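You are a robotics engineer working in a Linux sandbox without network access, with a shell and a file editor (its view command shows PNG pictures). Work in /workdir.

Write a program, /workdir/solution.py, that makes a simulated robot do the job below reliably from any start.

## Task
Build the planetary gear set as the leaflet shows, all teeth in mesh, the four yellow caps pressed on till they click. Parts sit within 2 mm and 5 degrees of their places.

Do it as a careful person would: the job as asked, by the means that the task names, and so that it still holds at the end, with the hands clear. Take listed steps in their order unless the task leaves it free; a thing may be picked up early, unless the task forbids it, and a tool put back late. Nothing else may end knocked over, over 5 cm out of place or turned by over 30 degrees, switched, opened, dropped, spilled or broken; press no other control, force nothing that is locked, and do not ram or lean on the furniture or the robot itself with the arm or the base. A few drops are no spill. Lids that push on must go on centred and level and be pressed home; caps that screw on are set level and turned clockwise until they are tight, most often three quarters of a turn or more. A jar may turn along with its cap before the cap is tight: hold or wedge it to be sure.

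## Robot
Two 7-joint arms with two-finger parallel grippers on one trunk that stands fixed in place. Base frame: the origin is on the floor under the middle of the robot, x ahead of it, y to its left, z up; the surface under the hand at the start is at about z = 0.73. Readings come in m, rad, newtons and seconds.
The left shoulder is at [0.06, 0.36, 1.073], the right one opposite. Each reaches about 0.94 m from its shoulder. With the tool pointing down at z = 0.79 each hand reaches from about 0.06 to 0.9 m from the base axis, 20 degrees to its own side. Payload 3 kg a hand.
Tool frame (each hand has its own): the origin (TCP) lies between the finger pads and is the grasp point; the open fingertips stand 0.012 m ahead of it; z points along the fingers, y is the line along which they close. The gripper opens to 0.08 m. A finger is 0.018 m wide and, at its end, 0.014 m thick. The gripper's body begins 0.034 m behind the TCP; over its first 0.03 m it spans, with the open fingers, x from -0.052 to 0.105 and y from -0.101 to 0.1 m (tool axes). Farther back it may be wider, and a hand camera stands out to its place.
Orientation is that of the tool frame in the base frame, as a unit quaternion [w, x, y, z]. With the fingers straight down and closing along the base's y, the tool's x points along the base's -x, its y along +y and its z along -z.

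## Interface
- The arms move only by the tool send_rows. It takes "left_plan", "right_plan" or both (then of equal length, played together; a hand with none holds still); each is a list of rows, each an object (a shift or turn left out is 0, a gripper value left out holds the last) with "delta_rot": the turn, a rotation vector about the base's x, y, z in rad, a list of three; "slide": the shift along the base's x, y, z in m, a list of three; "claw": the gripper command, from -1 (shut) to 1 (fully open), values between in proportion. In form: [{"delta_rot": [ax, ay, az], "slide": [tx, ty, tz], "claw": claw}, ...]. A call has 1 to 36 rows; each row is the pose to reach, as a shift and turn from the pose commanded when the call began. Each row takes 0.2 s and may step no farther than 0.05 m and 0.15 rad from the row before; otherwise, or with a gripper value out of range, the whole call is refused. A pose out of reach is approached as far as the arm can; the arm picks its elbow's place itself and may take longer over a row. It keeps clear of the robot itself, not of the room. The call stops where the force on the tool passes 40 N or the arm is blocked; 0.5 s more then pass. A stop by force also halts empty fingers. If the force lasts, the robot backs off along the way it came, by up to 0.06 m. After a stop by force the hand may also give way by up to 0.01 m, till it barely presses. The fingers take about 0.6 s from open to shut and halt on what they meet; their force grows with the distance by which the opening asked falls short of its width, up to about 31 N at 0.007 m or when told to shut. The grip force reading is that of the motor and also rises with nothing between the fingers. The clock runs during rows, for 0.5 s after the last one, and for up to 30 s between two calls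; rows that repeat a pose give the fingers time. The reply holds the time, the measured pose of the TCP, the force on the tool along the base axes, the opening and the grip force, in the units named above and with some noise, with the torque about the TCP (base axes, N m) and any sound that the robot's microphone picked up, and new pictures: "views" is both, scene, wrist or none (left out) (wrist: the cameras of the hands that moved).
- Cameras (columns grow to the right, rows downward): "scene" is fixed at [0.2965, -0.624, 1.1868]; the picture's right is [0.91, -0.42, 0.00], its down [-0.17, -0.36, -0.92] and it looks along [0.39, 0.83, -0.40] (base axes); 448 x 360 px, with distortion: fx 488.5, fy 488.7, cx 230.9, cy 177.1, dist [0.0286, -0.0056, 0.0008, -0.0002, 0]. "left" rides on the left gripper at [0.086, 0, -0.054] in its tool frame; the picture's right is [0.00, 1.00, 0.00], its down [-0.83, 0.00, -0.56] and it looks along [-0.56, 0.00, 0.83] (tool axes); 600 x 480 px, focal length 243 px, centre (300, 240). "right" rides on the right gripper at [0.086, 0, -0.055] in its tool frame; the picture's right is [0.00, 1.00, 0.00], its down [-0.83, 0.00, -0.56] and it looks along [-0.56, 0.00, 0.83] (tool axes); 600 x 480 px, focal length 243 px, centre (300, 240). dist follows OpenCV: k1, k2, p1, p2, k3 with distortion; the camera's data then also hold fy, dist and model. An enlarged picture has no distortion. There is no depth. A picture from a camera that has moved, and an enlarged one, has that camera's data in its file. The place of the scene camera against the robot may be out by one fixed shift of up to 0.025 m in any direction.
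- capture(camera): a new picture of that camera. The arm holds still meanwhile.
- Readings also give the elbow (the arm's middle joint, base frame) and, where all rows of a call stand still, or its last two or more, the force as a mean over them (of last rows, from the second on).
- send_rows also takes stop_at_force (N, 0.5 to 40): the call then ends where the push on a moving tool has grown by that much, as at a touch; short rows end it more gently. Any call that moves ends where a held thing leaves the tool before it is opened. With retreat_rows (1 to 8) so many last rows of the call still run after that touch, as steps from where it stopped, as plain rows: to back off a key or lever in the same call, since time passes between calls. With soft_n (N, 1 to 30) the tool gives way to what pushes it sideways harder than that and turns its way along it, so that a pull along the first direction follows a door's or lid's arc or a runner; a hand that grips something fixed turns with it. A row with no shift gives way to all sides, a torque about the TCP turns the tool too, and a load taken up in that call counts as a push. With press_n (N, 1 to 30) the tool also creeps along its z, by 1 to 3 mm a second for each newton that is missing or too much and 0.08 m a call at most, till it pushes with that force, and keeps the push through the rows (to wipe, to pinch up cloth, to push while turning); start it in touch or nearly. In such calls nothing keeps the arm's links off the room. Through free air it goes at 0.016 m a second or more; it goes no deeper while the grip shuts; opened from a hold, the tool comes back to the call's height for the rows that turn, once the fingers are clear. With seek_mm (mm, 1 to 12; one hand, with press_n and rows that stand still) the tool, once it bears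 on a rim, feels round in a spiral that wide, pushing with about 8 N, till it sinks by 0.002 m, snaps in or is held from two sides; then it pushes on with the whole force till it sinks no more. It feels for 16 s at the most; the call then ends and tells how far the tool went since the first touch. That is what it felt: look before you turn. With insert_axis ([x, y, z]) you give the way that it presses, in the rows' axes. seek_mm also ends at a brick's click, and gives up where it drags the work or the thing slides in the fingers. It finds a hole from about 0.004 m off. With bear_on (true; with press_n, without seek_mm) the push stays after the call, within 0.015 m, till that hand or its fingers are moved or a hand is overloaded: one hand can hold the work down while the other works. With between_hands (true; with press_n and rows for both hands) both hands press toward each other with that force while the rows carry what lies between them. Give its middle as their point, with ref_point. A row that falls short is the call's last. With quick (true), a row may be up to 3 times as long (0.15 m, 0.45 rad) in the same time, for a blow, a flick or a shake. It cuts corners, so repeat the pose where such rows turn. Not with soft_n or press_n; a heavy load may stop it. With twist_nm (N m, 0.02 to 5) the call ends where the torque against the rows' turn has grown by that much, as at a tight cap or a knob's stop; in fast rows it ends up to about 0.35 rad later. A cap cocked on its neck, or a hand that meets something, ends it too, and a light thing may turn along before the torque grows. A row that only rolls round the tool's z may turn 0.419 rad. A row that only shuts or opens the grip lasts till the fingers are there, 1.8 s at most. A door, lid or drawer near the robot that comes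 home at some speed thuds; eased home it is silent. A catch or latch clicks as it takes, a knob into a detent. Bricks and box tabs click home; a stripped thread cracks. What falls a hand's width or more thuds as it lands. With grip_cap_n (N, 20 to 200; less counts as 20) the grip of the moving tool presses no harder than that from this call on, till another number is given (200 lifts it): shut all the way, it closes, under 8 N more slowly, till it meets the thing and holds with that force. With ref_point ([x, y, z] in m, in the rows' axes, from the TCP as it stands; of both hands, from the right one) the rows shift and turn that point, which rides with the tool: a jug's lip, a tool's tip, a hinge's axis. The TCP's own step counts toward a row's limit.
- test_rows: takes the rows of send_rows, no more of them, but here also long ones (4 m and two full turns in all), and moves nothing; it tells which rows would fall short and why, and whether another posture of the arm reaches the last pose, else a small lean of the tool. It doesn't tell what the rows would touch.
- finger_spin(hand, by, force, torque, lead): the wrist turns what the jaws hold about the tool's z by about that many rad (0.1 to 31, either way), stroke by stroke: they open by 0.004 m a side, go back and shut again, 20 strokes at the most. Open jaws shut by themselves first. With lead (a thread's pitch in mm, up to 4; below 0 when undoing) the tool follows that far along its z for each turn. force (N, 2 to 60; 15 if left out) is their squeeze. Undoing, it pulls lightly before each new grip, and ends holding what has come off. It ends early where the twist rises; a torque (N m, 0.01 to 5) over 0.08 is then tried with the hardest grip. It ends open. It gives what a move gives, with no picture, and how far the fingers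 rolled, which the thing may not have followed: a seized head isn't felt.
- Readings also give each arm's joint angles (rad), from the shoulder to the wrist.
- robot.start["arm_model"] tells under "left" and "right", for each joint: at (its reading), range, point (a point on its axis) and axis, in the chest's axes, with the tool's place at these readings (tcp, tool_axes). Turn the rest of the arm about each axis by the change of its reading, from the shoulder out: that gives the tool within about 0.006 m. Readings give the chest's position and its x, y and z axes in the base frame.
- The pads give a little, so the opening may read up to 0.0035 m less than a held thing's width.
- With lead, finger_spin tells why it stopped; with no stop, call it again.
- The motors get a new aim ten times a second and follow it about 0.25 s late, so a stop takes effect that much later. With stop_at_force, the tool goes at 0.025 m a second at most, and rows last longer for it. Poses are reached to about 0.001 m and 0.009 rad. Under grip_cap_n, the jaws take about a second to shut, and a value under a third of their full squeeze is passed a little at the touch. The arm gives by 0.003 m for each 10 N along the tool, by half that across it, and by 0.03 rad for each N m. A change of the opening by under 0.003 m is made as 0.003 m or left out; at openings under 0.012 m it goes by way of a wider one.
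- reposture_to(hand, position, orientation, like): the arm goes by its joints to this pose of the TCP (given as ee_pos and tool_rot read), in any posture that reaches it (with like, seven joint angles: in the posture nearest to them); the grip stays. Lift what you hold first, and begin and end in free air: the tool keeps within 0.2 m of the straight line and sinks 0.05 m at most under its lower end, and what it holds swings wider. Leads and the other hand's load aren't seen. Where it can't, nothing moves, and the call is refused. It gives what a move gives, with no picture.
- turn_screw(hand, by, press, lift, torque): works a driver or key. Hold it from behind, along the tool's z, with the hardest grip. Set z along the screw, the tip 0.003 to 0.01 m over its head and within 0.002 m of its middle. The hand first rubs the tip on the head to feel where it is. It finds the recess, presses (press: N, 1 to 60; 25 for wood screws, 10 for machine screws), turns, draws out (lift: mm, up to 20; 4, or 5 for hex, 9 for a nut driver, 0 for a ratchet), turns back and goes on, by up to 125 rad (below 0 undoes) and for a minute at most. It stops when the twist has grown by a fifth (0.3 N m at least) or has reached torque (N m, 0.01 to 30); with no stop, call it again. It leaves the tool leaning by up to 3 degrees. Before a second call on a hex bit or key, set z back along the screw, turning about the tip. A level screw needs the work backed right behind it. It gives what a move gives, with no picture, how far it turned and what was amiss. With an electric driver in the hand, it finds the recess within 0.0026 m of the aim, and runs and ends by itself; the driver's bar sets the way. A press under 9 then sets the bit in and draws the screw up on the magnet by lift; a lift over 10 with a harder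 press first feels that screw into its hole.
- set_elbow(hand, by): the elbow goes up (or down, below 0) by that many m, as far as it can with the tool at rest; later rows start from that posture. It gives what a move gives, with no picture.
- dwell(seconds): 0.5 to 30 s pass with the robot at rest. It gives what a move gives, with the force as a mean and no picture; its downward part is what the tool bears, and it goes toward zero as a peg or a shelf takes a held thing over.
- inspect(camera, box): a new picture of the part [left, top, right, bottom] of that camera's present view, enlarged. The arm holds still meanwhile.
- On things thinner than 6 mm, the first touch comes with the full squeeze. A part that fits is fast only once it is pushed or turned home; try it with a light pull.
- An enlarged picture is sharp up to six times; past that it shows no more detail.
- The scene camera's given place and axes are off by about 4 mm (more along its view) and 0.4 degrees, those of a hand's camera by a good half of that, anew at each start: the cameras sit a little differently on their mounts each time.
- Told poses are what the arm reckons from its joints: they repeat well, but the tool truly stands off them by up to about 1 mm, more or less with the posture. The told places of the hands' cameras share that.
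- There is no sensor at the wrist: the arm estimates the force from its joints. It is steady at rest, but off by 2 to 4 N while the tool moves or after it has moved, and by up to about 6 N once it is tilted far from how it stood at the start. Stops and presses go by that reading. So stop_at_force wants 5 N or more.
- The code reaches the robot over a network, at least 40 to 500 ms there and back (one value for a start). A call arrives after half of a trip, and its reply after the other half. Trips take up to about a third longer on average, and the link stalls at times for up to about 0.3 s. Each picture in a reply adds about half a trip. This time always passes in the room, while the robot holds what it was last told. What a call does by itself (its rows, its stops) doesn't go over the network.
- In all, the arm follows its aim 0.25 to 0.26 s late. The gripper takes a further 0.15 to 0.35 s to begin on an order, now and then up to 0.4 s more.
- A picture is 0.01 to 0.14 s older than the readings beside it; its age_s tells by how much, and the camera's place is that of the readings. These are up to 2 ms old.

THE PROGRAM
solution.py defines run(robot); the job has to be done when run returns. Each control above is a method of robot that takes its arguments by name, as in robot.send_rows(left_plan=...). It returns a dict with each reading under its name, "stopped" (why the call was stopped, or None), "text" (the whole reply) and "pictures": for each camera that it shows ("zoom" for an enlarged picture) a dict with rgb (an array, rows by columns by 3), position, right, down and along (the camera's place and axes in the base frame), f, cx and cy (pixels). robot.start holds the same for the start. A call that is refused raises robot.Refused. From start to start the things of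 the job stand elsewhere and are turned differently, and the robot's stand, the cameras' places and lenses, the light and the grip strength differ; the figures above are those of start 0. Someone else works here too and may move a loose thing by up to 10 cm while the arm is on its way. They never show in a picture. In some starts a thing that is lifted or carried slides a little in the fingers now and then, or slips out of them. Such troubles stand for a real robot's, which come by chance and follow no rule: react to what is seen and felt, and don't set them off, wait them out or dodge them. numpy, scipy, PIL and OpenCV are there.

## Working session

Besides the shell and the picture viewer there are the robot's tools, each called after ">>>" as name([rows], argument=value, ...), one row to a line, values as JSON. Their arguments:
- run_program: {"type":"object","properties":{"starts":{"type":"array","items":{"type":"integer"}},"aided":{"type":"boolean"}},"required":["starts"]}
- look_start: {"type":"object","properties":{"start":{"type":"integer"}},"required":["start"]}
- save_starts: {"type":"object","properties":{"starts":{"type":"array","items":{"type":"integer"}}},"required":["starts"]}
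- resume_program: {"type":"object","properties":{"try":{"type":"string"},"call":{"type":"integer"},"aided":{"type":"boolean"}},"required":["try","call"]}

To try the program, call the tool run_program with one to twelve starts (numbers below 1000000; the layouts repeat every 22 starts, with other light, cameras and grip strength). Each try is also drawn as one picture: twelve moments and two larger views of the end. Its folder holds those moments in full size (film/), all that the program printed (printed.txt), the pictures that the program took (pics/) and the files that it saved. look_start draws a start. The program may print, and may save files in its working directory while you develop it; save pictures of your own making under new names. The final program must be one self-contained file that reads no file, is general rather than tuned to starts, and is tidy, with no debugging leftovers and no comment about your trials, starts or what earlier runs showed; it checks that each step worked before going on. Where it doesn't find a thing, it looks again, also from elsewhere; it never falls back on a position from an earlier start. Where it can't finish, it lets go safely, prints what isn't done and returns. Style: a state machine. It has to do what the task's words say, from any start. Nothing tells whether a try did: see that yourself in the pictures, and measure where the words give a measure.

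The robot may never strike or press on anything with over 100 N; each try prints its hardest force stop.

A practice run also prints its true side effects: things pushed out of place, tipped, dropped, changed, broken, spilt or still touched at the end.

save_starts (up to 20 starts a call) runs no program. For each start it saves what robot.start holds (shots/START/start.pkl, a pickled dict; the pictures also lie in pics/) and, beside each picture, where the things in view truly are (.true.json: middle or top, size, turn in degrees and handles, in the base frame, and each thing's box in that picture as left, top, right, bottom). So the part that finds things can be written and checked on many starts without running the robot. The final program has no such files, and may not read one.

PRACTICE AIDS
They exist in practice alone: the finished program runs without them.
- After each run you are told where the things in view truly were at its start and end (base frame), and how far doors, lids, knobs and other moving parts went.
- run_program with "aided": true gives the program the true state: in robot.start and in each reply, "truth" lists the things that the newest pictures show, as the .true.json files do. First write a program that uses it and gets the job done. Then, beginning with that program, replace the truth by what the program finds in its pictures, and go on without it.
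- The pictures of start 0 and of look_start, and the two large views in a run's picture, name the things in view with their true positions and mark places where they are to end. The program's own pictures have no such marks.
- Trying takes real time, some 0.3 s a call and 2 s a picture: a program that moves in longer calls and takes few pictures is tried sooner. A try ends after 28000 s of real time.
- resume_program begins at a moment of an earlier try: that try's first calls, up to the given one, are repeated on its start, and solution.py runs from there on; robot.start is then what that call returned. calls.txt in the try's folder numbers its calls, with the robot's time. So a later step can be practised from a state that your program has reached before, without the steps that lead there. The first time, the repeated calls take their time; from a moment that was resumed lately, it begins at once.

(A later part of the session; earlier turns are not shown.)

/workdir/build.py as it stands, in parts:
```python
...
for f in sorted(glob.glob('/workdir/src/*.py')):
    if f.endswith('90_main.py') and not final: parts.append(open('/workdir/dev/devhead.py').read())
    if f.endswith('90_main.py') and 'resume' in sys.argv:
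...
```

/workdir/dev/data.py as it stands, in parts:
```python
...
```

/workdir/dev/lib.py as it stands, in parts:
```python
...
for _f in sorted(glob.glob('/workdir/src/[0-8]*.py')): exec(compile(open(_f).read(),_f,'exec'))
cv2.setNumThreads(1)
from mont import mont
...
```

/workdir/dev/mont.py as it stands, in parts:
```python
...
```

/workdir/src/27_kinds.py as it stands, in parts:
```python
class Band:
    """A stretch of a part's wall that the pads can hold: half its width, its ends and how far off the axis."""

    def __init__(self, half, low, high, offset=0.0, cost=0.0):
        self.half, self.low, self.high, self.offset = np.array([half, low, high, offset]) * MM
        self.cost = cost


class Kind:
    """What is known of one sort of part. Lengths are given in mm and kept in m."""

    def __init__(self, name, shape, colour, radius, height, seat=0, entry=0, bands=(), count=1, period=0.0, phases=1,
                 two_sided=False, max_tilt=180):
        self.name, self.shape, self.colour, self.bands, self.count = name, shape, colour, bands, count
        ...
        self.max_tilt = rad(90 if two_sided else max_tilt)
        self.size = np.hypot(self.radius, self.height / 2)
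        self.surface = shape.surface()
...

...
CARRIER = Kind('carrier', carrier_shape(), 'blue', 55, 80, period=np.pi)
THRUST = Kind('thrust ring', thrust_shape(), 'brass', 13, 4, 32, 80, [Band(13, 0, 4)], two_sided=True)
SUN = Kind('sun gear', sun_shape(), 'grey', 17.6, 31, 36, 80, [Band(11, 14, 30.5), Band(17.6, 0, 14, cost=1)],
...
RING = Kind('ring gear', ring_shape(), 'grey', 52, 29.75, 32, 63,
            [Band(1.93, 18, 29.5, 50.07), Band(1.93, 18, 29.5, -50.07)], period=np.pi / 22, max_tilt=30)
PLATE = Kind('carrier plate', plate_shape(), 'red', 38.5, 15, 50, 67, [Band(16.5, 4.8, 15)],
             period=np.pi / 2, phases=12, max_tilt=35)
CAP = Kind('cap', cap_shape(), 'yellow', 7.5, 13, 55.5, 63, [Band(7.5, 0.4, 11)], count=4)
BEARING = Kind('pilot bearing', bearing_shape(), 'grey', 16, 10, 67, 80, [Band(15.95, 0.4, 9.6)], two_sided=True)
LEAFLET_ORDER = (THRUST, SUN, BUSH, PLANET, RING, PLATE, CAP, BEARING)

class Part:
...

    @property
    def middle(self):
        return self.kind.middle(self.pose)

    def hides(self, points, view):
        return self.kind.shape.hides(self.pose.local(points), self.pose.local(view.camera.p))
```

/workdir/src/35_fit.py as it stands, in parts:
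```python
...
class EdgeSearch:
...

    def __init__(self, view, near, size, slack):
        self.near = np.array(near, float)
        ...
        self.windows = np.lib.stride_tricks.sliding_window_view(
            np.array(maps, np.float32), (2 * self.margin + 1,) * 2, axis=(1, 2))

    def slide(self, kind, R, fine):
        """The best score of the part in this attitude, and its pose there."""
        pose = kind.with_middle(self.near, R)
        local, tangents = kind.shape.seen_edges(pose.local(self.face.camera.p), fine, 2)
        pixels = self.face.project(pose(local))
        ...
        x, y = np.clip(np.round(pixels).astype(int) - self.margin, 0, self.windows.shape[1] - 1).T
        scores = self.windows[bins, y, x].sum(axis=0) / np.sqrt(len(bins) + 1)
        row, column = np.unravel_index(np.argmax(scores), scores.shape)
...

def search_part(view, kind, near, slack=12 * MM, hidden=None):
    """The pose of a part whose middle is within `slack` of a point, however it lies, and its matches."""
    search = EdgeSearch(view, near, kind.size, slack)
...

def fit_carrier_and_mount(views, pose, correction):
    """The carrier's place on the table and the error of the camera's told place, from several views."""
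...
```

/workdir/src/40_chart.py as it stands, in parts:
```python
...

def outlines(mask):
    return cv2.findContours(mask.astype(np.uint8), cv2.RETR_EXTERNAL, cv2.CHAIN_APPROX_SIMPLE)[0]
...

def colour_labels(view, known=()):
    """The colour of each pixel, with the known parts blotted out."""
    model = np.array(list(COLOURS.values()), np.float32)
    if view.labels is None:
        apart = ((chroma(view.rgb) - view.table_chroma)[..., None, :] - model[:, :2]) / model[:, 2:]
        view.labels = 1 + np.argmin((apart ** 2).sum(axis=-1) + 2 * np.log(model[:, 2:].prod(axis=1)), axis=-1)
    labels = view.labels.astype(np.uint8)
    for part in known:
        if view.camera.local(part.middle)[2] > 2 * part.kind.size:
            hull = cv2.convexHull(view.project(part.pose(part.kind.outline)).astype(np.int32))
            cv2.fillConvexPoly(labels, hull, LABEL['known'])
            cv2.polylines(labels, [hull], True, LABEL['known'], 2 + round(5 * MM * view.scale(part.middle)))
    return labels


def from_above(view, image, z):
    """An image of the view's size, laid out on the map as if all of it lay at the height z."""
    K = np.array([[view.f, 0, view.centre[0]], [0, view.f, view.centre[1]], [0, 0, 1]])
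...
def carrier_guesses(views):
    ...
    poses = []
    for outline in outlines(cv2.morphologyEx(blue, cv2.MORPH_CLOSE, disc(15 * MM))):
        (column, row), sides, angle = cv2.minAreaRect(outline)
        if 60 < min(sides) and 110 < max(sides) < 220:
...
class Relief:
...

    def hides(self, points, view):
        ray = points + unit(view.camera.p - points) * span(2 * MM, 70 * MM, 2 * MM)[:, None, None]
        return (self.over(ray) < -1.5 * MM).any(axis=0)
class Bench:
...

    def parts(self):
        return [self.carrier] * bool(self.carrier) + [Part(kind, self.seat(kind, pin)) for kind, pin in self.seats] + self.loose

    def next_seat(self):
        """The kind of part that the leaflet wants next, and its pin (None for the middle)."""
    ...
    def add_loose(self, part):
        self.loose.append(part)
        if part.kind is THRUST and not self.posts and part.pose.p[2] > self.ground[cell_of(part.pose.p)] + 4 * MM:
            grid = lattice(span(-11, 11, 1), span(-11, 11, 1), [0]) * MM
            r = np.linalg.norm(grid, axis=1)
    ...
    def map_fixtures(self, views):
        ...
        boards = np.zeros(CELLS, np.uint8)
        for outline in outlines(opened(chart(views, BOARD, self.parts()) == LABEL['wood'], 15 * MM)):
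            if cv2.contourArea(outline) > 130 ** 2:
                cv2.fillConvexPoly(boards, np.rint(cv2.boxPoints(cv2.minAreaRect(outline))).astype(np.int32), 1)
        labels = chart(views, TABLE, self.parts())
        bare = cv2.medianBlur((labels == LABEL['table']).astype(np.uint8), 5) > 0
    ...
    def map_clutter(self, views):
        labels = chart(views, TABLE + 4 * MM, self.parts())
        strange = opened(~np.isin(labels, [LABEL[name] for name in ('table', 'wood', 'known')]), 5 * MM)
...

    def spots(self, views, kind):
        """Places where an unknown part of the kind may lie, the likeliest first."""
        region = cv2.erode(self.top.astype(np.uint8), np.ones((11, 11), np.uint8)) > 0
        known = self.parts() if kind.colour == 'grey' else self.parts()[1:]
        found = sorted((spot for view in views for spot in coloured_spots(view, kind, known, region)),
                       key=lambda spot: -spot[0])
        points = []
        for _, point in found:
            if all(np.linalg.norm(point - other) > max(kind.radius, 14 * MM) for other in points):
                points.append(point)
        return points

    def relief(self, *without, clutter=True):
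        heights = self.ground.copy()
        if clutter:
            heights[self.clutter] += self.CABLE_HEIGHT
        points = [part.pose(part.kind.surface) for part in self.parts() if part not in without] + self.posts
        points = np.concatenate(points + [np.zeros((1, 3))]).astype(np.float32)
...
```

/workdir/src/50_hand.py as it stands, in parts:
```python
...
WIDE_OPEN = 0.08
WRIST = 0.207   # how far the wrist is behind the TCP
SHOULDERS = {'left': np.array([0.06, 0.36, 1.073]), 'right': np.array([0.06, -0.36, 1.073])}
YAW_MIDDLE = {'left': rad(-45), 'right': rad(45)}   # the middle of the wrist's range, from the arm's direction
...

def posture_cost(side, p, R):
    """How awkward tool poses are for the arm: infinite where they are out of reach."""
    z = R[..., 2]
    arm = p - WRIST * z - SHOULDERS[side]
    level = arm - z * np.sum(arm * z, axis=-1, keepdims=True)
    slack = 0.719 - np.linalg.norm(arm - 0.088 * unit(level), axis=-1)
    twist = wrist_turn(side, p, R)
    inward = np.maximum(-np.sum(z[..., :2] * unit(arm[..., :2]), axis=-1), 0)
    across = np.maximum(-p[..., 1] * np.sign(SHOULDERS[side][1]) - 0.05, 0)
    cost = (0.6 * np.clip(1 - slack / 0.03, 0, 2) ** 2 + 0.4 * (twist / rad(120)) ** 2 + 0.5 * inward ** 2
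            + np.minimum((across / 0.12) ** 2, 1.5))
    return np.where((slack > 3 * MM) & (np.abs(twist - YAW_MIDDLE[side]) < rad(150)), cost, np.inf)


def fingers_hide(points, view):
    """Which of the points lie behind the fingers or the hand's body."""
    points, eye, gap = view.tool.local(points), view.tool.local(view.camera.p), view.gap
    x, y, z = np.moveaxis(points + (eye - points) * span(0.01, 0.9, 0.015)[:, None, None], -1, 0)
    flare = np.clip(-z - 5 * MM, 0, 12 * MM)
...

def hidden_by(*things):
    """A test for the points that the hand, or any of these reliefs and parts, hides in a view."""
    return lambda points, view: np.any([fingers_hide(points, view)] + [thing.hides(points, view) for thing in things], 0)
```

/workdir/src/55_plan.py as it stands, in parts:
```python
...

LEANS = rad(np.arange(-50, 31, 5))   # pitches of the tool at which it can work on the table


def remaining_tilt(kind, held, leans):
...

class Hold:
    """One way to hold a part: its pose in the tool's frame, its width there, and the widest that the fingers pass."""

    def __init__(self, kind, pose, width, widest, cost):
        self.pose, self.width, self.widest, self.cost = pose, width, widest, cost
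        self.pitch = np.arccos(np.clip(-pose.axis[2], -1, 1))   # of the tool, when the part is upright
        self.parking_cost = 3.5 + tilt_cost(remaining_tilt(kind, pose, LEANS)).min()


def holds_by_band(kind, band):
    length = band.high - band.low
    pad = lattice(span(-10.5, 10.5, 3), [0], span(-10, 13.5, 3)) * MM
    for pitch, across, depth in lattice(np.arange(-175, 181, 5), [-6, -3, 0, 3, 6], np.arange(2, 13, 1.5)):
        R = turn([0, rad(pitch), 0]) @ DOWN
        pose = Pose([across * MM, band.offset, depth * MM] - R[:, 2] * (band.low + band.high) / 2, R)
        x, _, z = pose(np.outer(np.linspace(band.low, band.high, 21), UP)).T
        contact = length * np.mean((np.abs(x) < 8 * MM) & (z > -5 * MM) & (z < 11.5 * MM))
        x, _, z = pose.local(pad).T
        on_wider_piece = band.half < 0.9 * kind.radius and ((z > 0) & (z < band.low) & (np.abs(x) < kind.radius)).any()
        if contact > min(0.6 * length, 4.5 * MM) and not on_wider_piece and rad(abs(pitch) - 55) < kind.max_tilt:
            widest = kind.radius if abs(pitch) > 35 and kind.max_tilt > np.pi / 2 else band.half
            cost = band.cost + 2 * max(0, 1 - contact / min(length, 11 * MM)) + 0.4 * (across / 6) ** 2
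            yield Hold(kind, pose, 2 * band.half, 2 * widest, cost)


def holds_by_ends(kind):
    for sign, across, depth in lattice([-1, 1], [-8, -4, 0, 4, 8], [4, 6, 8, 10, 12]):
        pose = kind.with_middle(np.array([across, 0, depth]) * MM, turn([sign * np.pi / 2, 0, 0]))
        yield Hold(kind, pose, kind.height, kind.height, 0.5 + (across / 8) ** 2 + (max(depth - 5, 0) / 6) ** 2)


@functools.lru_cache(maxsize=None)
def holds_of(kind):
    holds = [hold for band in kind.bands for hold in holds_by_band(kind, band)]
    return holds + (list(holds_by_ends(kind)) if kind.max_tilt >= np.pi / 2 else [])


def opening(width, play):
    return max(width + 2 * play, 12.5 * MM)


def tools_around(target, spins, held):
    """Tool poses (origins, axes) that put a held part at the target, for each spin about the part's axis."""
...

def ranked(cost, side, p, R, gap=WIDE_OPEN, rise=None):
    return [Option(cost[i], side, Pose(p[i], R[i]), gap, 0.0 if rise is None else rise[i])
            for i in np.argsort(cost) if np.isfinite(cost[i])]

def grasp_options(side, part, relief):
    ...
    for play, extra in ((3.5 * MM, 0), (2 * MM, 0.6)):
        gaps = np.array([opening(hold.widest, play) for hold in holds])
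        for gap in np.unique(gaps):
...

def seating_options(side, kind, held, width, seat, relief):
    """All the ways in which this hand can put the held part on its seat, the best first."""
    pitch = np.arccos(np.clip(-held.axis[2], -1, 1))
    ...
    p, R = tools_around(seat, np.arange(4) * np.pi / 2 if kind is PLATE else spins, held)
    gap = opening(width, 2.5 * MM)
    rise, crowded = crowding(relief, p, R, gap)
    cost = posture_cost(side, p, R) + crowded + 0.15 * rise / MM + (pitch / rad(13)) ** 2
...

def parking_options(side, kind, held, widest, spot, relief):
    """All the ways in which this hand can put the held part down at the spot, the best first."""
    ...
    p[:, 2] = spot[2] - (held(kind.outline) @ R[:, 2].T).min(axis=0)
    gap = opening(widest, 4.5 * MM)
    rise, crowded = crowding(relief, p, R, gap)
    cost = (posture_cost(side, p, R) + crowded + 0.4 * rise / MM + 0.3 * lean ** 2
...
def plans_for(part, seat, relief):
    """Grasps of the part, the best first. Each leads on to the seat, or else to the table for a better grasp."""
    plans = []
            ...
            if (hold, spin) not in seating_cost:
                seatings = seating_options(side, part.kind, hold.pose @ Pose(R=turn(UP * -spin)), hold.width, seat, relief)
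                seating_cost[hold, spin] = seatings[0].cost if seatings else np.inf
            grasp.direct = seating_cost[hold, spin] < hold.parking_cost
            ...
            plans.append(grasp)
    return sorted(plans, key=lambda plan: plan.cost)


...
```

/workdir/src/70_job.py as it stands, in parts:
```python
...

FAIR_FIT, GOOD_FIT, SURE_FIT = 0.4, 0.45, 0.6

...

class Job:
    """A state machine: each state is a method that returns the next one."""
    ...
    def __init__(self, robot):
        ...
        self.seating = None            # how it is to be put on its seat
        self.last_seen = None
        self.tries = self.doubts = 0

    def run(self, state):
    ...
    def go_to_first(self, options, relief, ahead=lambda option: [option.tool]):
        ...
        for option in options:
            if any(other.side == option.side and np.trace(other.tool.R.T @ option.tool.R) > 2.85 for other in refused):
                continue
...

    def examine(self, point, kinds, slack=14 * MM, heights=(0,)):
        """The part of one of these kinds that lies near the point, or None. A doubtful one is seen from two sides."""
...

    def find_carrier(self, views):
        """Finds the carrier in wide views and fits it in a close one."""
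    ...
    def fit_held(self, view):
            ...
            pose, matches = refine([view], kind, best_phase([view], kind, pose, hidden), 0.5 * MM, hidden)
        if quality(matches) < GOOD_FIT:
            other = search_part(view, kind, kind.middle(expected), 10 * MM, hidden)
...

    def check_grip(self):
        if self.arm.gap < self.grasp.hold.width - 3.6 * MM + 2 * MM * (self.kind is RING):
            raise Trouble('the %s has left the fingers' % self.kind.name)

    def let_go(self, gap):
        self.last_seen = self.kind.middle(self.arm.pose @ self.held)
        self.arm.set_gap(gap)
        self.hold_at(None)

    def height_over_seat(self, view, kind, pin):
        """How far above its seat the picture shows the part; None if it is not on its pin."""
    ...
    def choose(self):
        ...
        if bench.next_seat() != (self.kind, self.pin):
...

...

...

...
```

View /tmp/a.png

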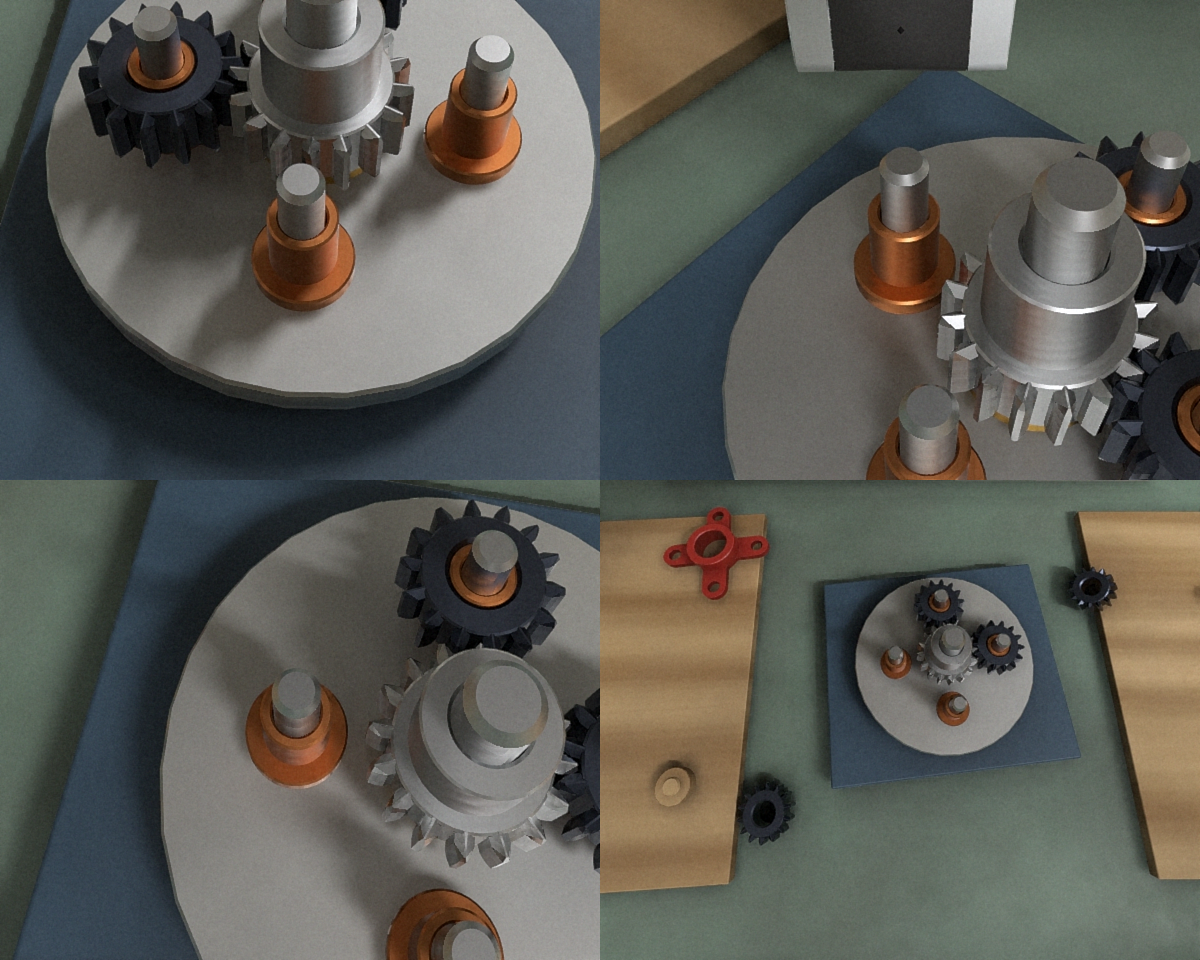

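```bash
cd /workdir; cat > /tmp/ed.py <<'E'
def sub(f,a,b,n=1):
    p='/workdir/src/'+f; s=open(p).read()
    assert s.count(a)>=1,(f,a[:60])
    assert n==0 or s.count(a)==n,(f,a[:60],s.count(a))
    open(p,'w').write(s.replace(a,b))
def between(f,a,b,new):
    p='/workdir/src/'+f; s=open(p).read()
    i=s.index(a); j=s.index(b,i+1) if b else len(s)
    open(p,'w').write(s[:i]+new+s[j:])
E
cp /tmp/ed.py dev/ed.py; mkdir -p backup; cp -r src backup/src_011
python3 - <<'E'
import sys; sys.path.insert(0,'/workdir/dev')
from ed import *
# ---- kinds
sub('27_kinds.py',"""                 two_sided=False, max_tilt=180):""","""                 two_sided=False, max_tilt=180, clarity=0.6):""")
sub('27_kinds.py',"""        self.size = np.hypot(""","""        self.clarity = clarity            # the support that its edges get in a plain picture
        self.size = np.hypot(""")
sub('27_kinds.py',"[Band(13, 0, 4)], two_sided=True)","[Band(13, 0, 4)], two_sided=True,\n              clarity=0.72)")
sub('27_kinds.py',"period=np.pi / 22, max_tilt=30)","period=np.pi / 22, max_tilt=30, clarity=0.56)")
sub('27_kinds.py',"""63,
            [Band(1.93, 18, 29.5, 50.07), Band(1.93, 18, 29.5, -50.07)], period""","""63, period""")
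sub('27_kinds.py',"[Band(7.5, 0.4, 11)], count=4)","[Band(7.5, 0.4, 11)], count=4, clarity=0.72)")
sub('27_kinds.py',"[Band(15.95, 0.4, 9.6)], two_sided=True)","[Band(15.95, 0.4, 9.6)], two_sided=True,\n               clarity=0.68)")
between('27_kinds.py','class Band:','class Kind:','''class Band:
    """A stretch of a part's wall that the pads can hold: its radius and its ends, given in mm."""

    def __init__(self, radius, low, high, cost=0.0):
        self.radius, self.low, self.high, self.cost = radius * MM, low * MM, high * MM, cost


''')
# ---- holds
between('55_plan.py','class Hold:','def tools_around','''class Hold:
    """One way to pinch a part: its pose in the tool's frame, its width there, and the widest that the fingers pass."""

    GRIP = 0.0   # the opening that is asked for to hold it

    def __init__(self, kind, pose, width, widest, cost):
        self.pose, self.width, self.widest, self.cost = pose, width, widest, cost
        self.pitch = np.arccos(np.clip(-pose.axis[2], -1, 1))   # of the tool, when the part is upright
        self.parking_cost = 3.5 + tilt_cost(remaining_tilt(kind, pose, LEANS)).min()

    def opening(self, play, passing=True):
        """An opening with this play on each side: of all that the fingers pass, or just of what they hold."""
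        return max((self.widest if passing else self.width) + 2 * play, 12.5 * MM)

    def reads_as(self, gap):
        return -3.6 * MM < gap - self.width < 2 * MM


class SpreadHold(Hold):
    """The backs of the fingers press outward in a part's bore, so that a heavy ring hangs from its middle."""

    GRIP = WIDE_OPEN

    def opening(self, play, passing=True):
        return self.width - 2 * (play + MM)


def holds_by_band(kind, band):
    length = band.high - band.low
    pad = lattice(span(-10.5, 10.5, 3), [0], span(-10, 13.5, 3)) * MM
    for pitch, across, depth in lattice(np.arange(-175, 181, 5), [-6, -3, 0, 3, 6], np.arange(2, 13, 1.5)):
        R = turn([0, rad(pitch), 0]) @ DOWN
        pose = Pose([across * MM, 0, depth * MM] - R[:, 2] * (band.low + band.high) / 2, R)
        x, _, z = pose(np.outer(np.linspace(band.low, band.high, 21), UP)).T
        contact = length * np.mean((np.abs(x) < 8 * MM) & (z > -5 * MM) & (z < 11.5 * MM))
        x, _, z = pose.local(pad).T
        on_wider_piece = band.radius < 0.9 * kind.radius and np.any((z > 0) & (z < band.low) & (abs(x) < kind.radius))
        if contact > min(0.6 * length, 4.5 * MM) and not on_wider_piece and rad(abs(pitch) - 55) < kind.max_tilt:
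            widest = kind.radius if abs(pitch) > 35 and kind.max_tilt > np.pi / 2 else band.radius
            cost = band.cost + 2 * max(0, 1 - contact / min(length, 11 * MM)) + 0.4 * (across / 6) ** 2
            yield Hold(kind, pose, 2 * band.radius, 2 * widest, cost)


def holds_by_ends(kind):
    for sign, across, depth in lattice([-1, 1], [-8, -4, 0, 4, 8], [4, 6, 8, 10, 12]):
        pose = kind.with_middle(np.array([across, 0, depth]) * MM, turn([sign * np.pi / 2, 0, 0]))
        yield Hold(kind, pose, kind.height, kind.height, 0.5 + (across / 8) ** 2 + (max(depth - 5, 0) / 6) ** 2)


def holds_in_ring():
    """The fingertips end just over the teeth, inside the collar."""
    for pitch, short in lattice(rad(np.arange(-20, 21, 5)), [0, 3]):
        R = turn([0, pitch, 0]) @ DOWN
        depth = (7.5 + short + 9 * abs(np.sin(pitch))) * MM
        yield SpreadHold(RING, Pose(UP * depth - R[:, 2] * 24 * MM, R), 68 * MM, 68 * MM, 0.3 * short + 4 * abs(pitch))


@functools.lru_cache(maxsize=None)
def holds_of(kind):
    if kind is RING:
        return list(holds_in_ring())
    holds = [hold for band in kind.bands for hold in holds_by_band(kind, band)]
    return holds + (list(holds_by_ends(kind)) if kind.max_tilt >= np.pi / 2 else [])


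''')
sub('55_plan.py',"opening(hold.widest, play) for","hold.opening(play) for")
sub('55_plan.py',"def seating_options(side, kind, held, width, seat, relief):","def seating_options(side, kind, held, gap, seat, relief):")
sub('55_plan.py','''put the held part on its seat, the best first."""''','''put the held part on its seat and open to the gap, the best first."""''')
sub('55_plan.py',"    gap = opening(width, 2.5 * MM)\n","")
sub('55_plan.py',"def parking_options(side, kind, held, widest, spot, relief):","def parking_options(side, kind, held, gap, spot, relief):")
sub('55_plan.py',"    gap = opening(widest, 4.5 * MM)\n","")
sub('55_plan.py',"""                seatings = seating_options(side, part.kind, hold.pose @ Pose(R=turn(UP * -spin)), hold.width, seat, relief)
""","""                held, gap = hold.pose @ Pose(R=turn(UP * -spin)), hold.opening(SEATING_PLAY, passing=False)
                seatings = seating_options(side, part.kind, held, gap, seat, relief)
""")
sub('55_plan.py',"can work on the table\n","can work on the table\nSEATING_PLAY, PARKING_PLAY = 2.5 * MM, 4.5 * MM   # how far each finger draws back to let go\n")
# ---- wrist bend
between('50_hand.py','def posture_cost','def fingers_hide','''def posture_cost(side, p, R):
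    """How awkward tool poses are for the arm: infinite where they are out of reach."""
    z = R[..., 2]
    arm = p - WRIST * z - SHOULDERS[side]
    arm -= WRIST_OFFSET * unit(arm - z * np.sum(arm * z, axis=-1, keepdims=True))
    length, outward = np.linalg.norm(arm, axis=-1), np.sum(z[..., :2] * unit(arm[..., :2]), axis=-1)
    slack = UPPER_ARM + FOREARM - length
    at_wrist = np.arccos(np.clip((length ** 2 + FOREARM ** 2 - UPPER_ARM ** 2) / (2 * length * FOREARM), -1, 1))
    bent_back = at_wrist + rad(12) - np.arcsin(arm[..., 2] / length) - np.arctan2(-z[..., 2], outward)
    twist = wrist_turn(side, p, R)
    across = np.maximum(-p[..., 1] * np.sign(SHOULDERS[side][1]) - 0.05, 0)
    cost = (0.6 * np.clip(1 - slack / 0.03, 0, 2) ** 2 + 0.4 * (twist / rad(120)) ** 2 + 0.5 * outward.clip(max=0) ** 2
            + np.minimum((across / 0.12) ** 2, 1.5) + (bent_back.clip(0) / rad(25)) ** 2)
    reached = (slack > 3 * MM) & (bent_back < rad(27)) & (np.abs(twist - YAW_MIDDLE[side]) < rad(150))
    return np.where(reached, cost, np.inf)


''')
sub('50_hand.py',"WRIST = 0.207   # how far the wrist is behind the TCP\n","UPPER_ARM, FOREARM = 0.3265, 0.3925\nWRIST, WRIST_OFFSET = 0.207, 0.088   # how far the wrist is behind the TCP, and off the tool's axis\n")
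sub('50_hand.py',"\n\n\n\n\ndef hidden_by","\n\n\ndef hidden_by")
# ---- blotting, spots
between('40_chart.py','def colour_labels','def from_above','''def colour_labels(view, known=()):
    """The colour of each pixel, with the known things (each given by points on it) blotted out."""
    model = np.array(list(COLOURS.values()), np.float32)
    if view.labels is None:
        apart = ((chroma(view.rgb) - view.table_chroma)[..., None, :] - model[:, :2]) / model[:, 2:]
        view.labels = 1 + np.argmin((apart ** 2).sum(axis=-1) + 2 * np.log(model[:, 2:].prod(axis=1)), axis=-1)
    labels = view.labels.astype(np.uint8)
    for points in known:
        points = points[view.camera.local(points)[:, 2] > 30 * MM]
        if len(points):
            hull = cv2.convexHull(view.project(points).astype(np.int32))
            cv2.fillConvexPoly(labels, hull, LABEL['known'])
            cv2.polylines(labels, [hull], True, LABEL['known'], 2 + round(5 * MM * view.scale(points.mean(axis=0))))
    return labels


''')
sub('40_chart.py',"chart(views, BOARD, self.parts())","chart(views, BOARD, self.outlines())")
sub('40_chart.py',"chart(views, TABLE, self.parts())","chart(views, TABLE, self.outlines())")
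sub('40_chart.py',"chart(views, TABLE + 4 * MM, self.parts())","chart(views, TABLE + 4 * MM, self.outlines())")
sub('40_chart.py',"outlines(mask)","borders(mask)")
sub('40_chart.py',"for outline in outlines(cv2","for border in borders(cv2")
sub('40_chart.py',"for outline in outlines(opened","for border in borders(opened")
sub('40_chart.py',"cv2.minAreaRect(outline)","cv2.minAreaRect(border)",2)
sub('40_chart.py',"cv2.contourArea(outline)","cv2.contourArea(border)")
between('40_chart.py','    def parts(self):','    def next_seat','''    def seated(self):
        return [Part(kind, self.seat(kind, pin)) for kind, pin in self.seats]

    def parts(self):
        return [self.carrier] * bool(self.carrier) + self.seated() + self.loose

    def outlines(self):
        return [part.outline for part in self.parts()]

''')
between('40_chart.py','    def spots(','    def relief(','''    def spots(self, views, kind):
        """Places where an unknown part of the kind may lie, the likeliest first."""
        region = cv2.erode(self.top.astype(np.uint8), np.ones((11, 11), np.uint8)) > 0
        known = [part.outline for part in self.parts() if part in self.loose or part.kind.colour == kind.colour]
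        if kind.colour == 'grey':
            known.append(self.carrier.pose(CARRIER.surface[CARRIER.surface[:, 2] > 20 * MM][::10]))
        relief = self.relief(clutter=False)
        off_boards = cv2.distanceTransform((self.ground != np.float32(BOARD)).astype(np.uint8), cv2.DIST_L2, 5) * MM
        found = [(score - 2 * min(off_boards[cell_of(point)], 0.15), relief.landing(view.camera.p, point, kind.height))
                 for view in views for score, point in coloured_spots(view, kind, known, region)]
        points = []
        for _, point in sorted(found, key=lambda spot: -spot[0]):
            if all(np.linalg.norm((point - other)[:2]) > max(kind.radius, 14 * MM) for other in points):
                points.append(point)
        return points

''')
sub('40_chart.py',"""    def hides(self, points, view):
        ray = points""","""    def landing(self, eye, point, height):
        \"\"\"Where the middle of a thing of this height is, if it rests on the relief and is seen toward the point.\"\"\"
        ray = point + np.outer(span(-0.08, 0.01, MM), unit(point - eye))
        return ray[np.argmax(np.append(self.over(ray[:-1]) < height / 2, True))]

    def floors(self, point, radius):
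        \"\"\"The lowest and the highest level near a point on which a part may rest.\"\"\"
        levels = -self.over(lattice(*[span(-radius, radius, 2 * MM)] * 2, [0]) + [*point[:2], 0])
        return np.minimum(np.percentile(levels, [2, 98]), TABLE + 63 * MM)

    def hides(self, points, view):
        ray = points""")
sub('27_kinds.py',"""    def hides(self, points, view):""","""    @property
    def outline(self):
        return self.pose(self.kind.outline)

    def hides(self, points, view):""")
# ---- search
between('35_fit.py','def search_part','def fit_carrier_and_mount','''def search_part(view, kind, near, slack, hidden, possible=lambda pose: True):
    """The likeliest poses of a part whose middle is within `slack` of a point, however it lies, with their matches."""
    search = EdgeSearch(view, near, kind.size, slack)
    spins = [turn(UP * kind.period * k / kind.phases) for k in range(kind.phases)]
    fine = kind.phases > 1

    def worth(fit):
        return possible(fit[0]), evidence(fit[1])

    def best_fits(poses):
        fits = [refine([view], kind, pose, 3.5 * search.pixel, hidden, fine=fine, every=2, final=2.0) for pose in poses]
        poses = [pose for pose, _ in sorted(fits, key=worth)[-3:]]
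        if kind.period:
            poses = [best_phase([view], kind, pose, hidden) for pose in poses]
        return [refine([view], kind, pose, 2 * search.pixel, hidden) for pose in poses]

    found = [search.slide(kind, R @ spin, fine) for R in attitudes(kind, rad(11)) for spin in spins]
    upright = distinct(found[:len(spins)], 1)
    nudges = [turn(heading(k * np.pi / 3) * rad(5)) for k in range(6)]
    found += [search.slide(kind, nudge @ pose.R, fine) for pose in distinct(found, 6) for nudge in nudges]
    fits = best_fits(upright + distinct(found, 8))
    if kind.max_tilt > np.pi / 2:
        fits += best_fits([kind.end_for_end(max(fits, key=worth)[0])])
    return max(fits, key=worth)


''')
sub('35_fit.py',"The likeliest poses of a part whose middle is within `slack` of a point, however it lies, with their matches.","The pose of a part whose middle is within `slack` of a point, however it lies, and its matches.")
E
```

```text
(no output)
```

```bash
cd /workdir; python3 - <<'E'
import sys; sys.path.insert(0,'/workdir/dev')
from ed import *
# ---- edge search that skips known parts
sub('35_fit.py',"def __init__(self, view, near, size, slack):","def __init__(self, view, near, size, slack, taken):")
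sub('35_fit.py',"""(2 * self.margin + 1,) * 2, axis=(1, 2))
""","""(2 * self.margin + 1,) * 2, axis=(1, 2))
        self.free = np.ones(self.windows.shape[-2:], np.uint8)
        for point in taken:
            centre = self.face.project(point) - half + self.margin
            cv2.circle(self.free, np.clip(centre, -999, 999).astype(int).tolist(), int(0.4 * size / self.pixel), 0, -1)
""")
sub('35_fit.py',"scores = self.windows[bins, y, x].sum(axis=0) /","scores = self.free * self.windows[bins, y, x].sum(axis=0) /")
sub('35_fit.py',"slack, hidden, possible=lambda pose: True):","slack, hidden, taken=(), possible=lambda pose: True):")
sub('35_fit.py',"EdgeSearch(view, near, kind.size, slack)","EdgeSearch(view, near, kind.size, slack, taken)")
sub('35_fit.py','''however it lies, and its matches."""''','''however it lies, and its matches.

    The search passes over the points that are taken, and prefers the poses that are possible."""''')
# ---- holds
sub('55_plan.py',"""    GRIP = 0.0   # the opening that is asked for to hold it
""","""    GRIP, RELEASE = 0.0, 1   # the opening that is asked for to hold the part, and which way it changes to let go
""")
sub('55_plan.py',"""    GRIP = WIDE_OPEN
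""","""    GRIP, RELEASE = WIDE_OPEN, -1
""")
sub('55_plan.py',"""        return -3.6 * MM < gap - self.width < 2 * MM
""","""        return -3.6 * MM < gap - self.width < 2 * MM

    def is_empty(self, gap):
        return abs(gap - self.GRIP) < 2.5 * MM

    def loosened(self, gap, wanted):
        \"\"\"The wanted opening, or one that surely frees the part if that is too near the present one.\"\"\"
        return gap + self.RELEASE * max(self.RELEASE * (wanted - gap), 4 * MM)
""")
sub('55_plan.py',"""

def ranked(""","""
    def resembles(self, other):
        return (self.side == other.side and np.trace(self.tool.R.T @ other.tool.R) > 2.85
                and np.linalg.norm(self.tool.p - other.tool.p) < 0.1)


def ranked(""")
# ---- job
between('70_job.py','FAIR_FIT','class Job:','''FAIR, SURE = 0.72, 0.96   # support for a part, as a share of what it gets in a plain picture


class GiveUp(Exception):
    """The job cannot be finished."""


def hover(part, relief):
    """How far a part seems to be over what it rests on."""
    return relief.over(part.pose(part.kind.surface[::3]), -4 * MM).min()


def resting(part, view, relief):
    """A part's distance is poorly seen: slides it along the line of sight out of, or onto, what it rests on."""
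    ray, height = unit(part.middle - view.camera.p), hover(part, relief)
    play = 0.6 * MM if part.kind.height > part.kind.radius else 7 * MM
    excess = (height - np.clip(height, -0.3 * MM, play)) * (abs(height) < 7 * MM)
    return Part(part.kind, part.pose.shifted(ray * excess / max(-ray[2], 0.4)))


def sight(view, kinds, point, slack, bench, doubtful):
    """The unknown part near the point that a view shows best, and the support for it."""
    relief = bench.relief(clutter=False)
    hidden, found = hidden_by(relief), [(None, 0.0)]
    for kind in kinds:
        taken = [part.middle for part in bench.parts() if part.kind is kind]
        stand = THRUST_STAND if kind is THRUST else 0

        def possible(pose):
            part = Part(kind, pose)
            return (-4 * MM < hover(part, relief) < 25 * MM
                    and all(np.linalg.norm(part.middle - other) > 6 * MM for other in taken))

        low, high = relief.floors(point, slack + kind.size / 2) + [0, stand]
        count = 1 + int((high - low) * kind.radius / (0.17 * MM))
        fits = [search_part(view, kind, [*point[:2], z + kind.height / 2], slack, hidden, taken, possible)
                for z in low + (np.arange(count) + 0.5) / count * (high - low)]
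        fits += [refine([view], kind, part.pose, 1.5 * MM, hidden) for part in doubtful if part.kind is kind]
        log('   examine', point * 1e3, kind.name, [(round(quality(m), 2), round(deg(p.tilt)), round(1e3 * hover(Part(kind, p), relief), 1)) for p, m in fits])  #dev
        for pose, matches in fits:
            part, support = resting(Part(kind, pose), view, relief), quality(matches) / kind.clarity
            part.matches = matches  #dev
            if possible(pose) and (support > SURE or hover(part, relief) < 5 * MM + stand):
                found.append((part, support))
    return max(found, key=lambda sighting: sighting[1])


''')
between('70_job.py','    def examine(','    def find_carrier(','''    def examine(self, point, kinds, slack=16 * MM):
        """The unknown part of one of these kinds near the point, or None. If in doubt, two views have to agree."""
        size, eyes, doubtful, wishes = max(kind.size for kind in kinds), [], [], {}
        low, high = self.bench.relief(clutter=False).floors(point, slack + size / 2)
        aim = np.array([*point[:2], (low + high + kinds[0].height) / 2])
        for _ in range(3):
            face = functools.partial(self.go_and_face, aim, 0.15 + size / 2, self.arm.side if eyes else None, avoid=eyes)
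            if not (wishes and face(**wishes) or face()):
                break
            view = self.arm.look(aim, size + slack + 3 * MM + (high - low) / 4)
            eyes.append(view.camera.p)
            part, support = sight(view, kinds, point, slack + size / 16, self.bench, doubtful)
            if part: log_fit(view, part.kind, part.pose, part.matches, 'examine hover %.1f support %.2f' % (hover(part, self.bench.relief(clutter=False)) * 1e3, support))  #dev
            if support > SURE or support > FAIR and any(part.agrees_with(other) for other in doubtful):
                return part
            if support > FAIR:
                doubtful.append(part)
                along = np.arctan2(part.pose.axis[1], part.pose.axis[0]) + rad([0, 180])
                wishes = dict(yaws=along, pitches=(0, 15), angles=(38,)) if np.sin(part.pose.tilt) > 0.7 else {}
            elif support < 0.5 or len(eyes) > 1:
                break
        return None

    def take_stock(self, views):
        """Looks closely at every spot in the views that may be a part that is still missing."""
        bench, tried = self.bench, []
        for kind in bench.missing():
            for point in bench.spots(views, kind)[:kind.count + 8]:
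                alike = [other for other in bench.missing() if other.colour == kind.colour
                         and other.size < 2 * kind.size and kind.size < 2 * other.size]
                taken = [part.middle for part in bench.loose if part.kind is not RING] + tried
                if kind in alike and all(np.linalg.norm((point - other)[:2]) > 13 * MM for other in taken):
                    bench.add_loose(self.examine(point, alike))
                    tried.append(point)
            if kind.colour != 'grey' or kind is RING:
                tried = []

''')
sub('40_chart.py',"""        self.loose.append(part)
        if part.kind is THRUST and not self.posts and part.pose.p[2] > self.ground[cell_of(part.pose.p)] + 4 * MM:
""","""        \"\"\"Notes a part, if one was found, and with the thrust ring the stand that it waits on.\"\"\"
        if part is None:
            return
        self.loose.append(part)
        if part.kind is THRUST and not self.posts and abs(part.pose.p[2] - BOARD - THRUST_STAND) < 3 * MM:
""")
sub('27_kinds.py',"LEAFLET_ORDER = ","THRUST_STAND = 8 * MM   # height of the stand on which the thrust ring may wait\nLEAFLET_ORDER = ")
sub('27_kinds.py',"""    def hides(self, points, view):""","""    def agrees_with(self, other):
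        return (self.kind is other.kind and np.linalg.norm(self.middle - other.middle) < 3.5 * MM
                and abs(self.pose.axis @ other.pose.axis) > np.cos(rad(10)))

    def hides(self, points, view):""")
sub('70_job.py',"if any(other.side == option.side and np.trace(other.tool.R.T @ option.tool.R) > 2.85 for other in refused):","if any(option.resembles(other) for other in refused):")
sub('70_job.py',"if quality(matches) < GOOD_FIT:","if quality(matches) < FAIR * kind.clarity:")
sub('70_job.py',"if quality(matches) > GOOD_FIT and np.linalg.norm(shift) < 4 * MM and abs(pose.axis @ part.pose.axis) > 0.99:","if quality(matches) > FAIR * kind.clarity and seen.agrees_with(part):")
between('70_job.py','    def check_grip(','    def height_over_seat','''    def check_grip(self):
        if self.grasp.hold.is_empty(self.arm.gap):
            raise Trouble('the %s has left the fingers' % self.kind.name)

    def let_go(self, gap):
        self.last_seen = self.kind.middle(self.arm.pose @ self.held)
        self.arm.set_gap(self.grasp.hold.loosened(self.arm.gap, gap))
        self.hold_at(None)

''')
sub('70_job.py',"""        self.last_seen = None
""","""        self.last_seen = None
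        self.earlier = []              # the grasps that were made for this seat
""")
sub('70_job.py',"(self.kind, self.pin), self.tries, self.doubts = bench.next_seat(), 0, 0","(self.kind, self.pin), self.tries, self.doubts, self.earlier = bench.next_seat(), 0, 0, []")
sub('70_job.py',"""clutter=clutter))
""","""clutter=clutter))
                plans.sort(key=lambda plan: plan.cost + sum(plan.resembles(other) for other in self.earlier))
""")
sub('55_plan.py',"    return sorted(plans, key=lambda plan: plan.cost)\n","    return plans\n")
sub('55_plan.py',"Grasps of the part, the best first. Each","Grasps of the part. Each")
sub('70_job.py',"""        reply = arm.move(goal, pace=3 * MM, stop_at_force=10)
        if reply['stopped'] and np.linalg.norm(arm.pose.p - goal.p) > 3 * MM:
            raise Trouble('the fingers met something on their way to the %s' % kind.name)
        arm.set_gap(0)
        if not -3.6 * MM < arm.gap - grasp.hold.width < 2 * MM:
""","""        arm.move(goal, pace=3 * MM, stop_at_force=10)
        self.earlier.append(grasp)
        if np.linalg.norm(arm.pose.p - goal.p) > 3.5 * MM:
            raise Trouble('the fingers did not get to the %s' % kind.name)
        arm.set_gap(grasp.hold.GRIP)
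        if not grasp.hold.reads_as(arm.gap):
""")
sub('70_job.py',"""        options = parking_options(arm.side, self.kind, self.held, self.grasp.hold.widest, self.bench.free_spot(), relief)
""","""        gap = self.grasp.hold.opening(PARKING_PLAY)
        options = parking_options(arm.side, self.kind, self.held, gap, self.bench.free_spot(), relief)
""")
sub('70_job.py',"""        options = seating_options(arm.side, kind, self.held, self.grasp.hold.width, self.bench.seat(kind, self.pin), relief)
""","""        gap = self.grasp.hold.opening(SEATING_PLAY, passing=False)
        options = seating_options(arm.side, kind, self.held, gap, self.bench.seat(kind, self.pin), relief)
""")
sub('70_job.py',"if kind is PLANET and rise + 2 * MM < self.above_seat() < PLANET.height + 3 * MM:","if kind in (PLANET, RING) and rise + 2.5 * MM < self.above_seat() < 20 * MM:")
between('70_job.py','    def locate(','    def refind_carrier','''    def locate(self):
        """Finds out how the part lies, where it was last seen."""
        self.part = self.examine(self.last_seen, [self.kind], 22 * MM)
        self.bench.add_loose(self.part)
        return self.choose if self.part else self.search

    def search(self):
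        """Looks for a missing part: round where it was last seen, on the carrier, then all over the table."""
        self.doubts = 0
        near = [] if self.last_seen is None else [np.array([*self.last_seen[:2], TABLE])]
        for look in (lambda: self.look_over(near), self.look_on_carrier,
                     lambda: self.look_over(self.tiles([0.6, 0.82])),
                     lambda: self.look_over(self.tiles([0.42, 0.7, 0.9]))):
            if self.kind in self.bench.missing():
                look()
        if not any(part.kind is self.kind for part in self.bench.loose):
            raise GiveUp('a %s is missing' % self.kind.name)
        return self.choose

''')
sub('70_job.py','''    def find_carrier(self, views):''','''    def look_over(self, points):
        views = self.wide_views(points)
        if views:
            self.take_stock(views)
            self.bench.map_clutter(views)

    def look_on_carrier(self):
        """Looks for a grey part that has dropped onto the grey carrier, where its colour does not give it away."""
        carrier = self.bench.carrier
        dropped = self.earlier and np.linalg.norm(self.last_seen - carrier.middle) < 0.2
        for k in range(1 if self.kind is RING else 4):
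            if dropped and self.kind.colour == 'grey' and self.kind in self.bench.missing():
                point = carrier.middle + heading(carrier.pose.yaw + (k + 0.5) * np.pi / 2) * 0.03 * (self.kind is not RING)
                self.bench.add_loose(self.examine(point, [self.kind], 45 * MM if self.kind is RING else 30 * MM))

    def find_carrier(self, views):''')
sub('70_job.py',"if self.held is not None and arm.gap > self.grasp.hold.width / 2:","if self.held is not None and not self.grasp.hold.is_empty(arm.gap):")
sub('70_job.py',"arm.set_gap(max(self.grasp.gap, arm.gap + 4 * MM))","arm.set_gap(self.grasp.hold.loosened(arm.gap, self.grasp.gap))")
sub('70_job.py',"self.let_go(arm.gap + 10 * MM)","self.let_go(self.grasp.hold.opening(PARKING_PLAY))")
E
python3 build.py; cat > dev/t8.py <<'E'
from lib import *
def log(*a): print(*a)
for run,i,kinds,pt,slack,call in [('011_start7',None,[RING],None,45,363),('011_start1',21,[RING],None,19,0),('011_start4',21,[RING],None,19,0),('011_start5',21,[RING],None,19,0),('011_start0',45,[THRUST],None,17,0),('011_start7',39,[THRUST],None,17,0),('011_start10',27,[PLANET,BEARING,SUN],None,17,0),('011_start1',33,[PLANET,BEARING,SUN],None,17,0),('011_start1',48,[CAP],None,17,0)]:
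    r=Run(run); B=r.bench(call or 170)
    if i is None:
        print([(k,v['call']) for k,v in enumerate(r.V) if v['call']>355][:6]); continue
    B.loose=[]; B.posts=[]; B.seats=[]
    v=r.view(i); f=r.V[i]['fits'][0]; pt=BYNAME[f['kind']].middle(Pose(*f['pose']))+[.003,-.004,0]
    t=time.time(); p,s=sight(v,kinds,pt,slack*MM,B,[]); print(run,i,p and (p.kind.name,p.middle*1e3,deg(p.pose.tilt)),s,'%.1fs'%(time.time()-t))
E
cd dev; python3 t8.py
```

```text
[(101, 357), (102, 363), (103, 366), (104, 369), (105, 372), (106, 375)]Traceback (most recent call last):
  File "/workdir/dev/t8.py", line 4, in <module>
    r=Run(run); B=r.bench(call or 170)
                  ~~~~~~~^^^^^^^^^^^^^
  File "/workdir/dev/lib.py", line 39, in bench
    f=[f for f in sorted(glob.glob(s.dir+'/state*.gz')) if int(f[-11:-7])<=call][-1]; return bench_from(pickle.load(gzip.open(f)),np.load(s.dir+'/bench.npz'))
      ~~~~~~~~~~~~~~~~~~~~~~~~~~~~~~~~~~~~~~~~~~~~~~~~~~~~~~~~~~~~~~~~~~~~~~~~~~^^^^
IndexError: list index out of range
```

```bash
cd /workdir/dev; sed -i 's/r.bench(call or 170)/r.bench(call or 240)/' t8.py; cat >> t8.py <<'E'
r=Run('011_start7'); B=r.bench(363); v=r.view(103)
t=time.time(); p,s=sight(v,[RING],B.carrier.middle,48*MM,B,[]); print(p and (p.kind.name,p.middle*1e3,deg(p.pose.tilt)),s,'%.1fs'%(time.time()-t))
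E
python3 t8.py | cut -c1-260
```

```text
[(101, 357), (102, 363), (103, 366), (104, 369), (105, 372), (106, 375)]Traceback (most recent call last):
  File "/workdir/dev/t8.py", line 9, in <module>
    t=time.time(); p,s=sight(v,kinds,pt,slack*MM,B,[]); print(run,i,p and (p.kind.name,p.middle*1e3,deg(p.pose.tilt)),s,'%.1fs'%(time.time()-t))
                       ~~~~~^^^^^^^^^^^^^^^^^^^^^^^^^^
  File "/workdir/src/70_job.py", line 41, in sight
    log('   examine', point * 1e3, kind.name, [(round(quality(m), 2), round(deg(p.tilt)), round(1e3 * hover(Part(kind, p), relief), 1)) for p, m in fits])  #dev
    ^^^
NameError: name 'log' is not defined. Did you mean: 'low'?
```

```bash
cd /workdir/dev; sed -i 's/^cv2.setNumThreads(1)/cv2.setNumThreads(1)\ndef log(*a): print(*a)/' lib.py; python3 t8.py | cut -c1-300
```

```text
[(101, 357), (102, 363), (103, 366), (104, 369), (105, 372), (106, 375)]
   examine [812.95 415.04 750.92] ring gear [(0.4, 7, np.float64(-11.1)), (0.41, 10, np.float64(-12.6)), (0.55, 1, np.float64(-0.5))]
011_start1 21 ('ring gear', array([810.89, 421.2 , 754.15]), np.float64(1.3680032750013118)) 0.977069421594289 1.1s
   examine [609.74 404.32 750.6 ] ring gear [(0.34, 1, np.float64(-6.3)), (0.44, 4, np.float64(-5.1)), (0.57, 1, np.float64(-0.6))]
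011_start4 21 ('ring gear', array([605.34, 410.5 , 754.31]), np.float64(0.8114822850871362)) 1.0211885808275387 1.2s
   examine [704.93 343.77 750.37] ring gear [(0.37, 10, np.float64(-14.9)), (0.36, 9, np.float64(-11.4)), (0.51, 1, np.float64(-0.6))]
011_start5 21 ('ring gear', array([700.64, 349.81, 754.19]), np.float64(1.0521726765459933)) 0.9160276373771242 1.2s
   examine [640.62 336.03 743.58] thrust ring [(0.62, 1, np.float64(8.0))]
011_start0 45 ('thrust ring', array([635.77, 339.61, 749.31]), np.float64(1.4029390888682585)) 0.8669433181573997 0.3s
   examine [593.8  234.06 747.96] thrust ring [(0.7, 1, np.float64(8.2))]
011_start7 39 ('thrust ring', array([590.17, 238.15, 749.44]), np.float64(0.8603268477225583)) 0.9756131005419559 0.3s
   examine [805.03 636.83 756.92] planet gear [(0.31, 94, np.float64(-0.7)), (0.38, 84, np.float64(4.8)), (0.38, 81, np.float64(14.3)), (0.4, 81, np.float64(33.7)), (0.4, 80, np.float64(34.0)), (0.46, 80, np.float64(56.1))]
   examine [805.03 636.83 756.92] pilot bearing [(0.5, 84, np.float64(8.6)), (0.54, 96, np.float64(10.5)), (0.5, 96, np.float64(13.7)), (0.49, 96, np.float64(32.0)), (0.5, 96, np.float64(29.4)), (0.55, 80, np.float64(46.5))]
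   examine [805.03 636.83 756.92] sun gear [(0.27, 84, np.float64(13.6)), (0.27, 84, np.float64(13.6)), (0.27, 84, np.float64(22.2)), (0.28, 91, np.float64(-549.0)), (0.4, 100, np.float64(-1959.6)), (0.28, 100, np.float64(50.8)), (0.18, 99, np.float64(57.5))]
011_start10 27 ('planet gear', array([803.76, 639.51, 750.02]), np.float64(84.02184789625116)) 0.6263644767174906 8.7s
   examine [860.58 646.62 738.73] planet gear [(0.11, 7, np.float64(7.7))]
   examine [860.58 646.62 738.73] pilot bearing [(0.52, 83, np.float64(10.2))]
   examine [860.58 646.62 738.73] sun gear [(0.33, 83, np.float64(0.5))]
011_start1 33 ('sun gear', array([857.44, 640.81, 749.33]), np.float64(83.09697874016737)) 0.5520555525598485 1.4s
   examine [ 853.58 -366.87  738.46] cap [(0.46, 111, np.float64(2.5))]
011_start1 48 ('cap', array([ 860.85, -360.37,  739.21]), np.float64(110.83421708617732)) 0.6452680073762787 0.3s
   examine [679.58  68.56 770.2 ] ring gear [(0.46, 25, np.float64(-62.1)), (0.54, 4, np.float64(-40.8)), (0.54, 3, np.float64(-41.5)), (0.49, 7, np.float64(-37.9)), (0.51, 5, np.float64(-40.2)), (0.48, 19, np.float64(-32.0)), (0.47, 19, np.float64(-31.6)), (0.42, 10, np.float64(-27.4)), (0.43, 13, 
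('ring gear', array([655.9 ,  57.85, 784.28]), np.float64(30.149712810415657)) 1.0757220432713237 8.8s
```

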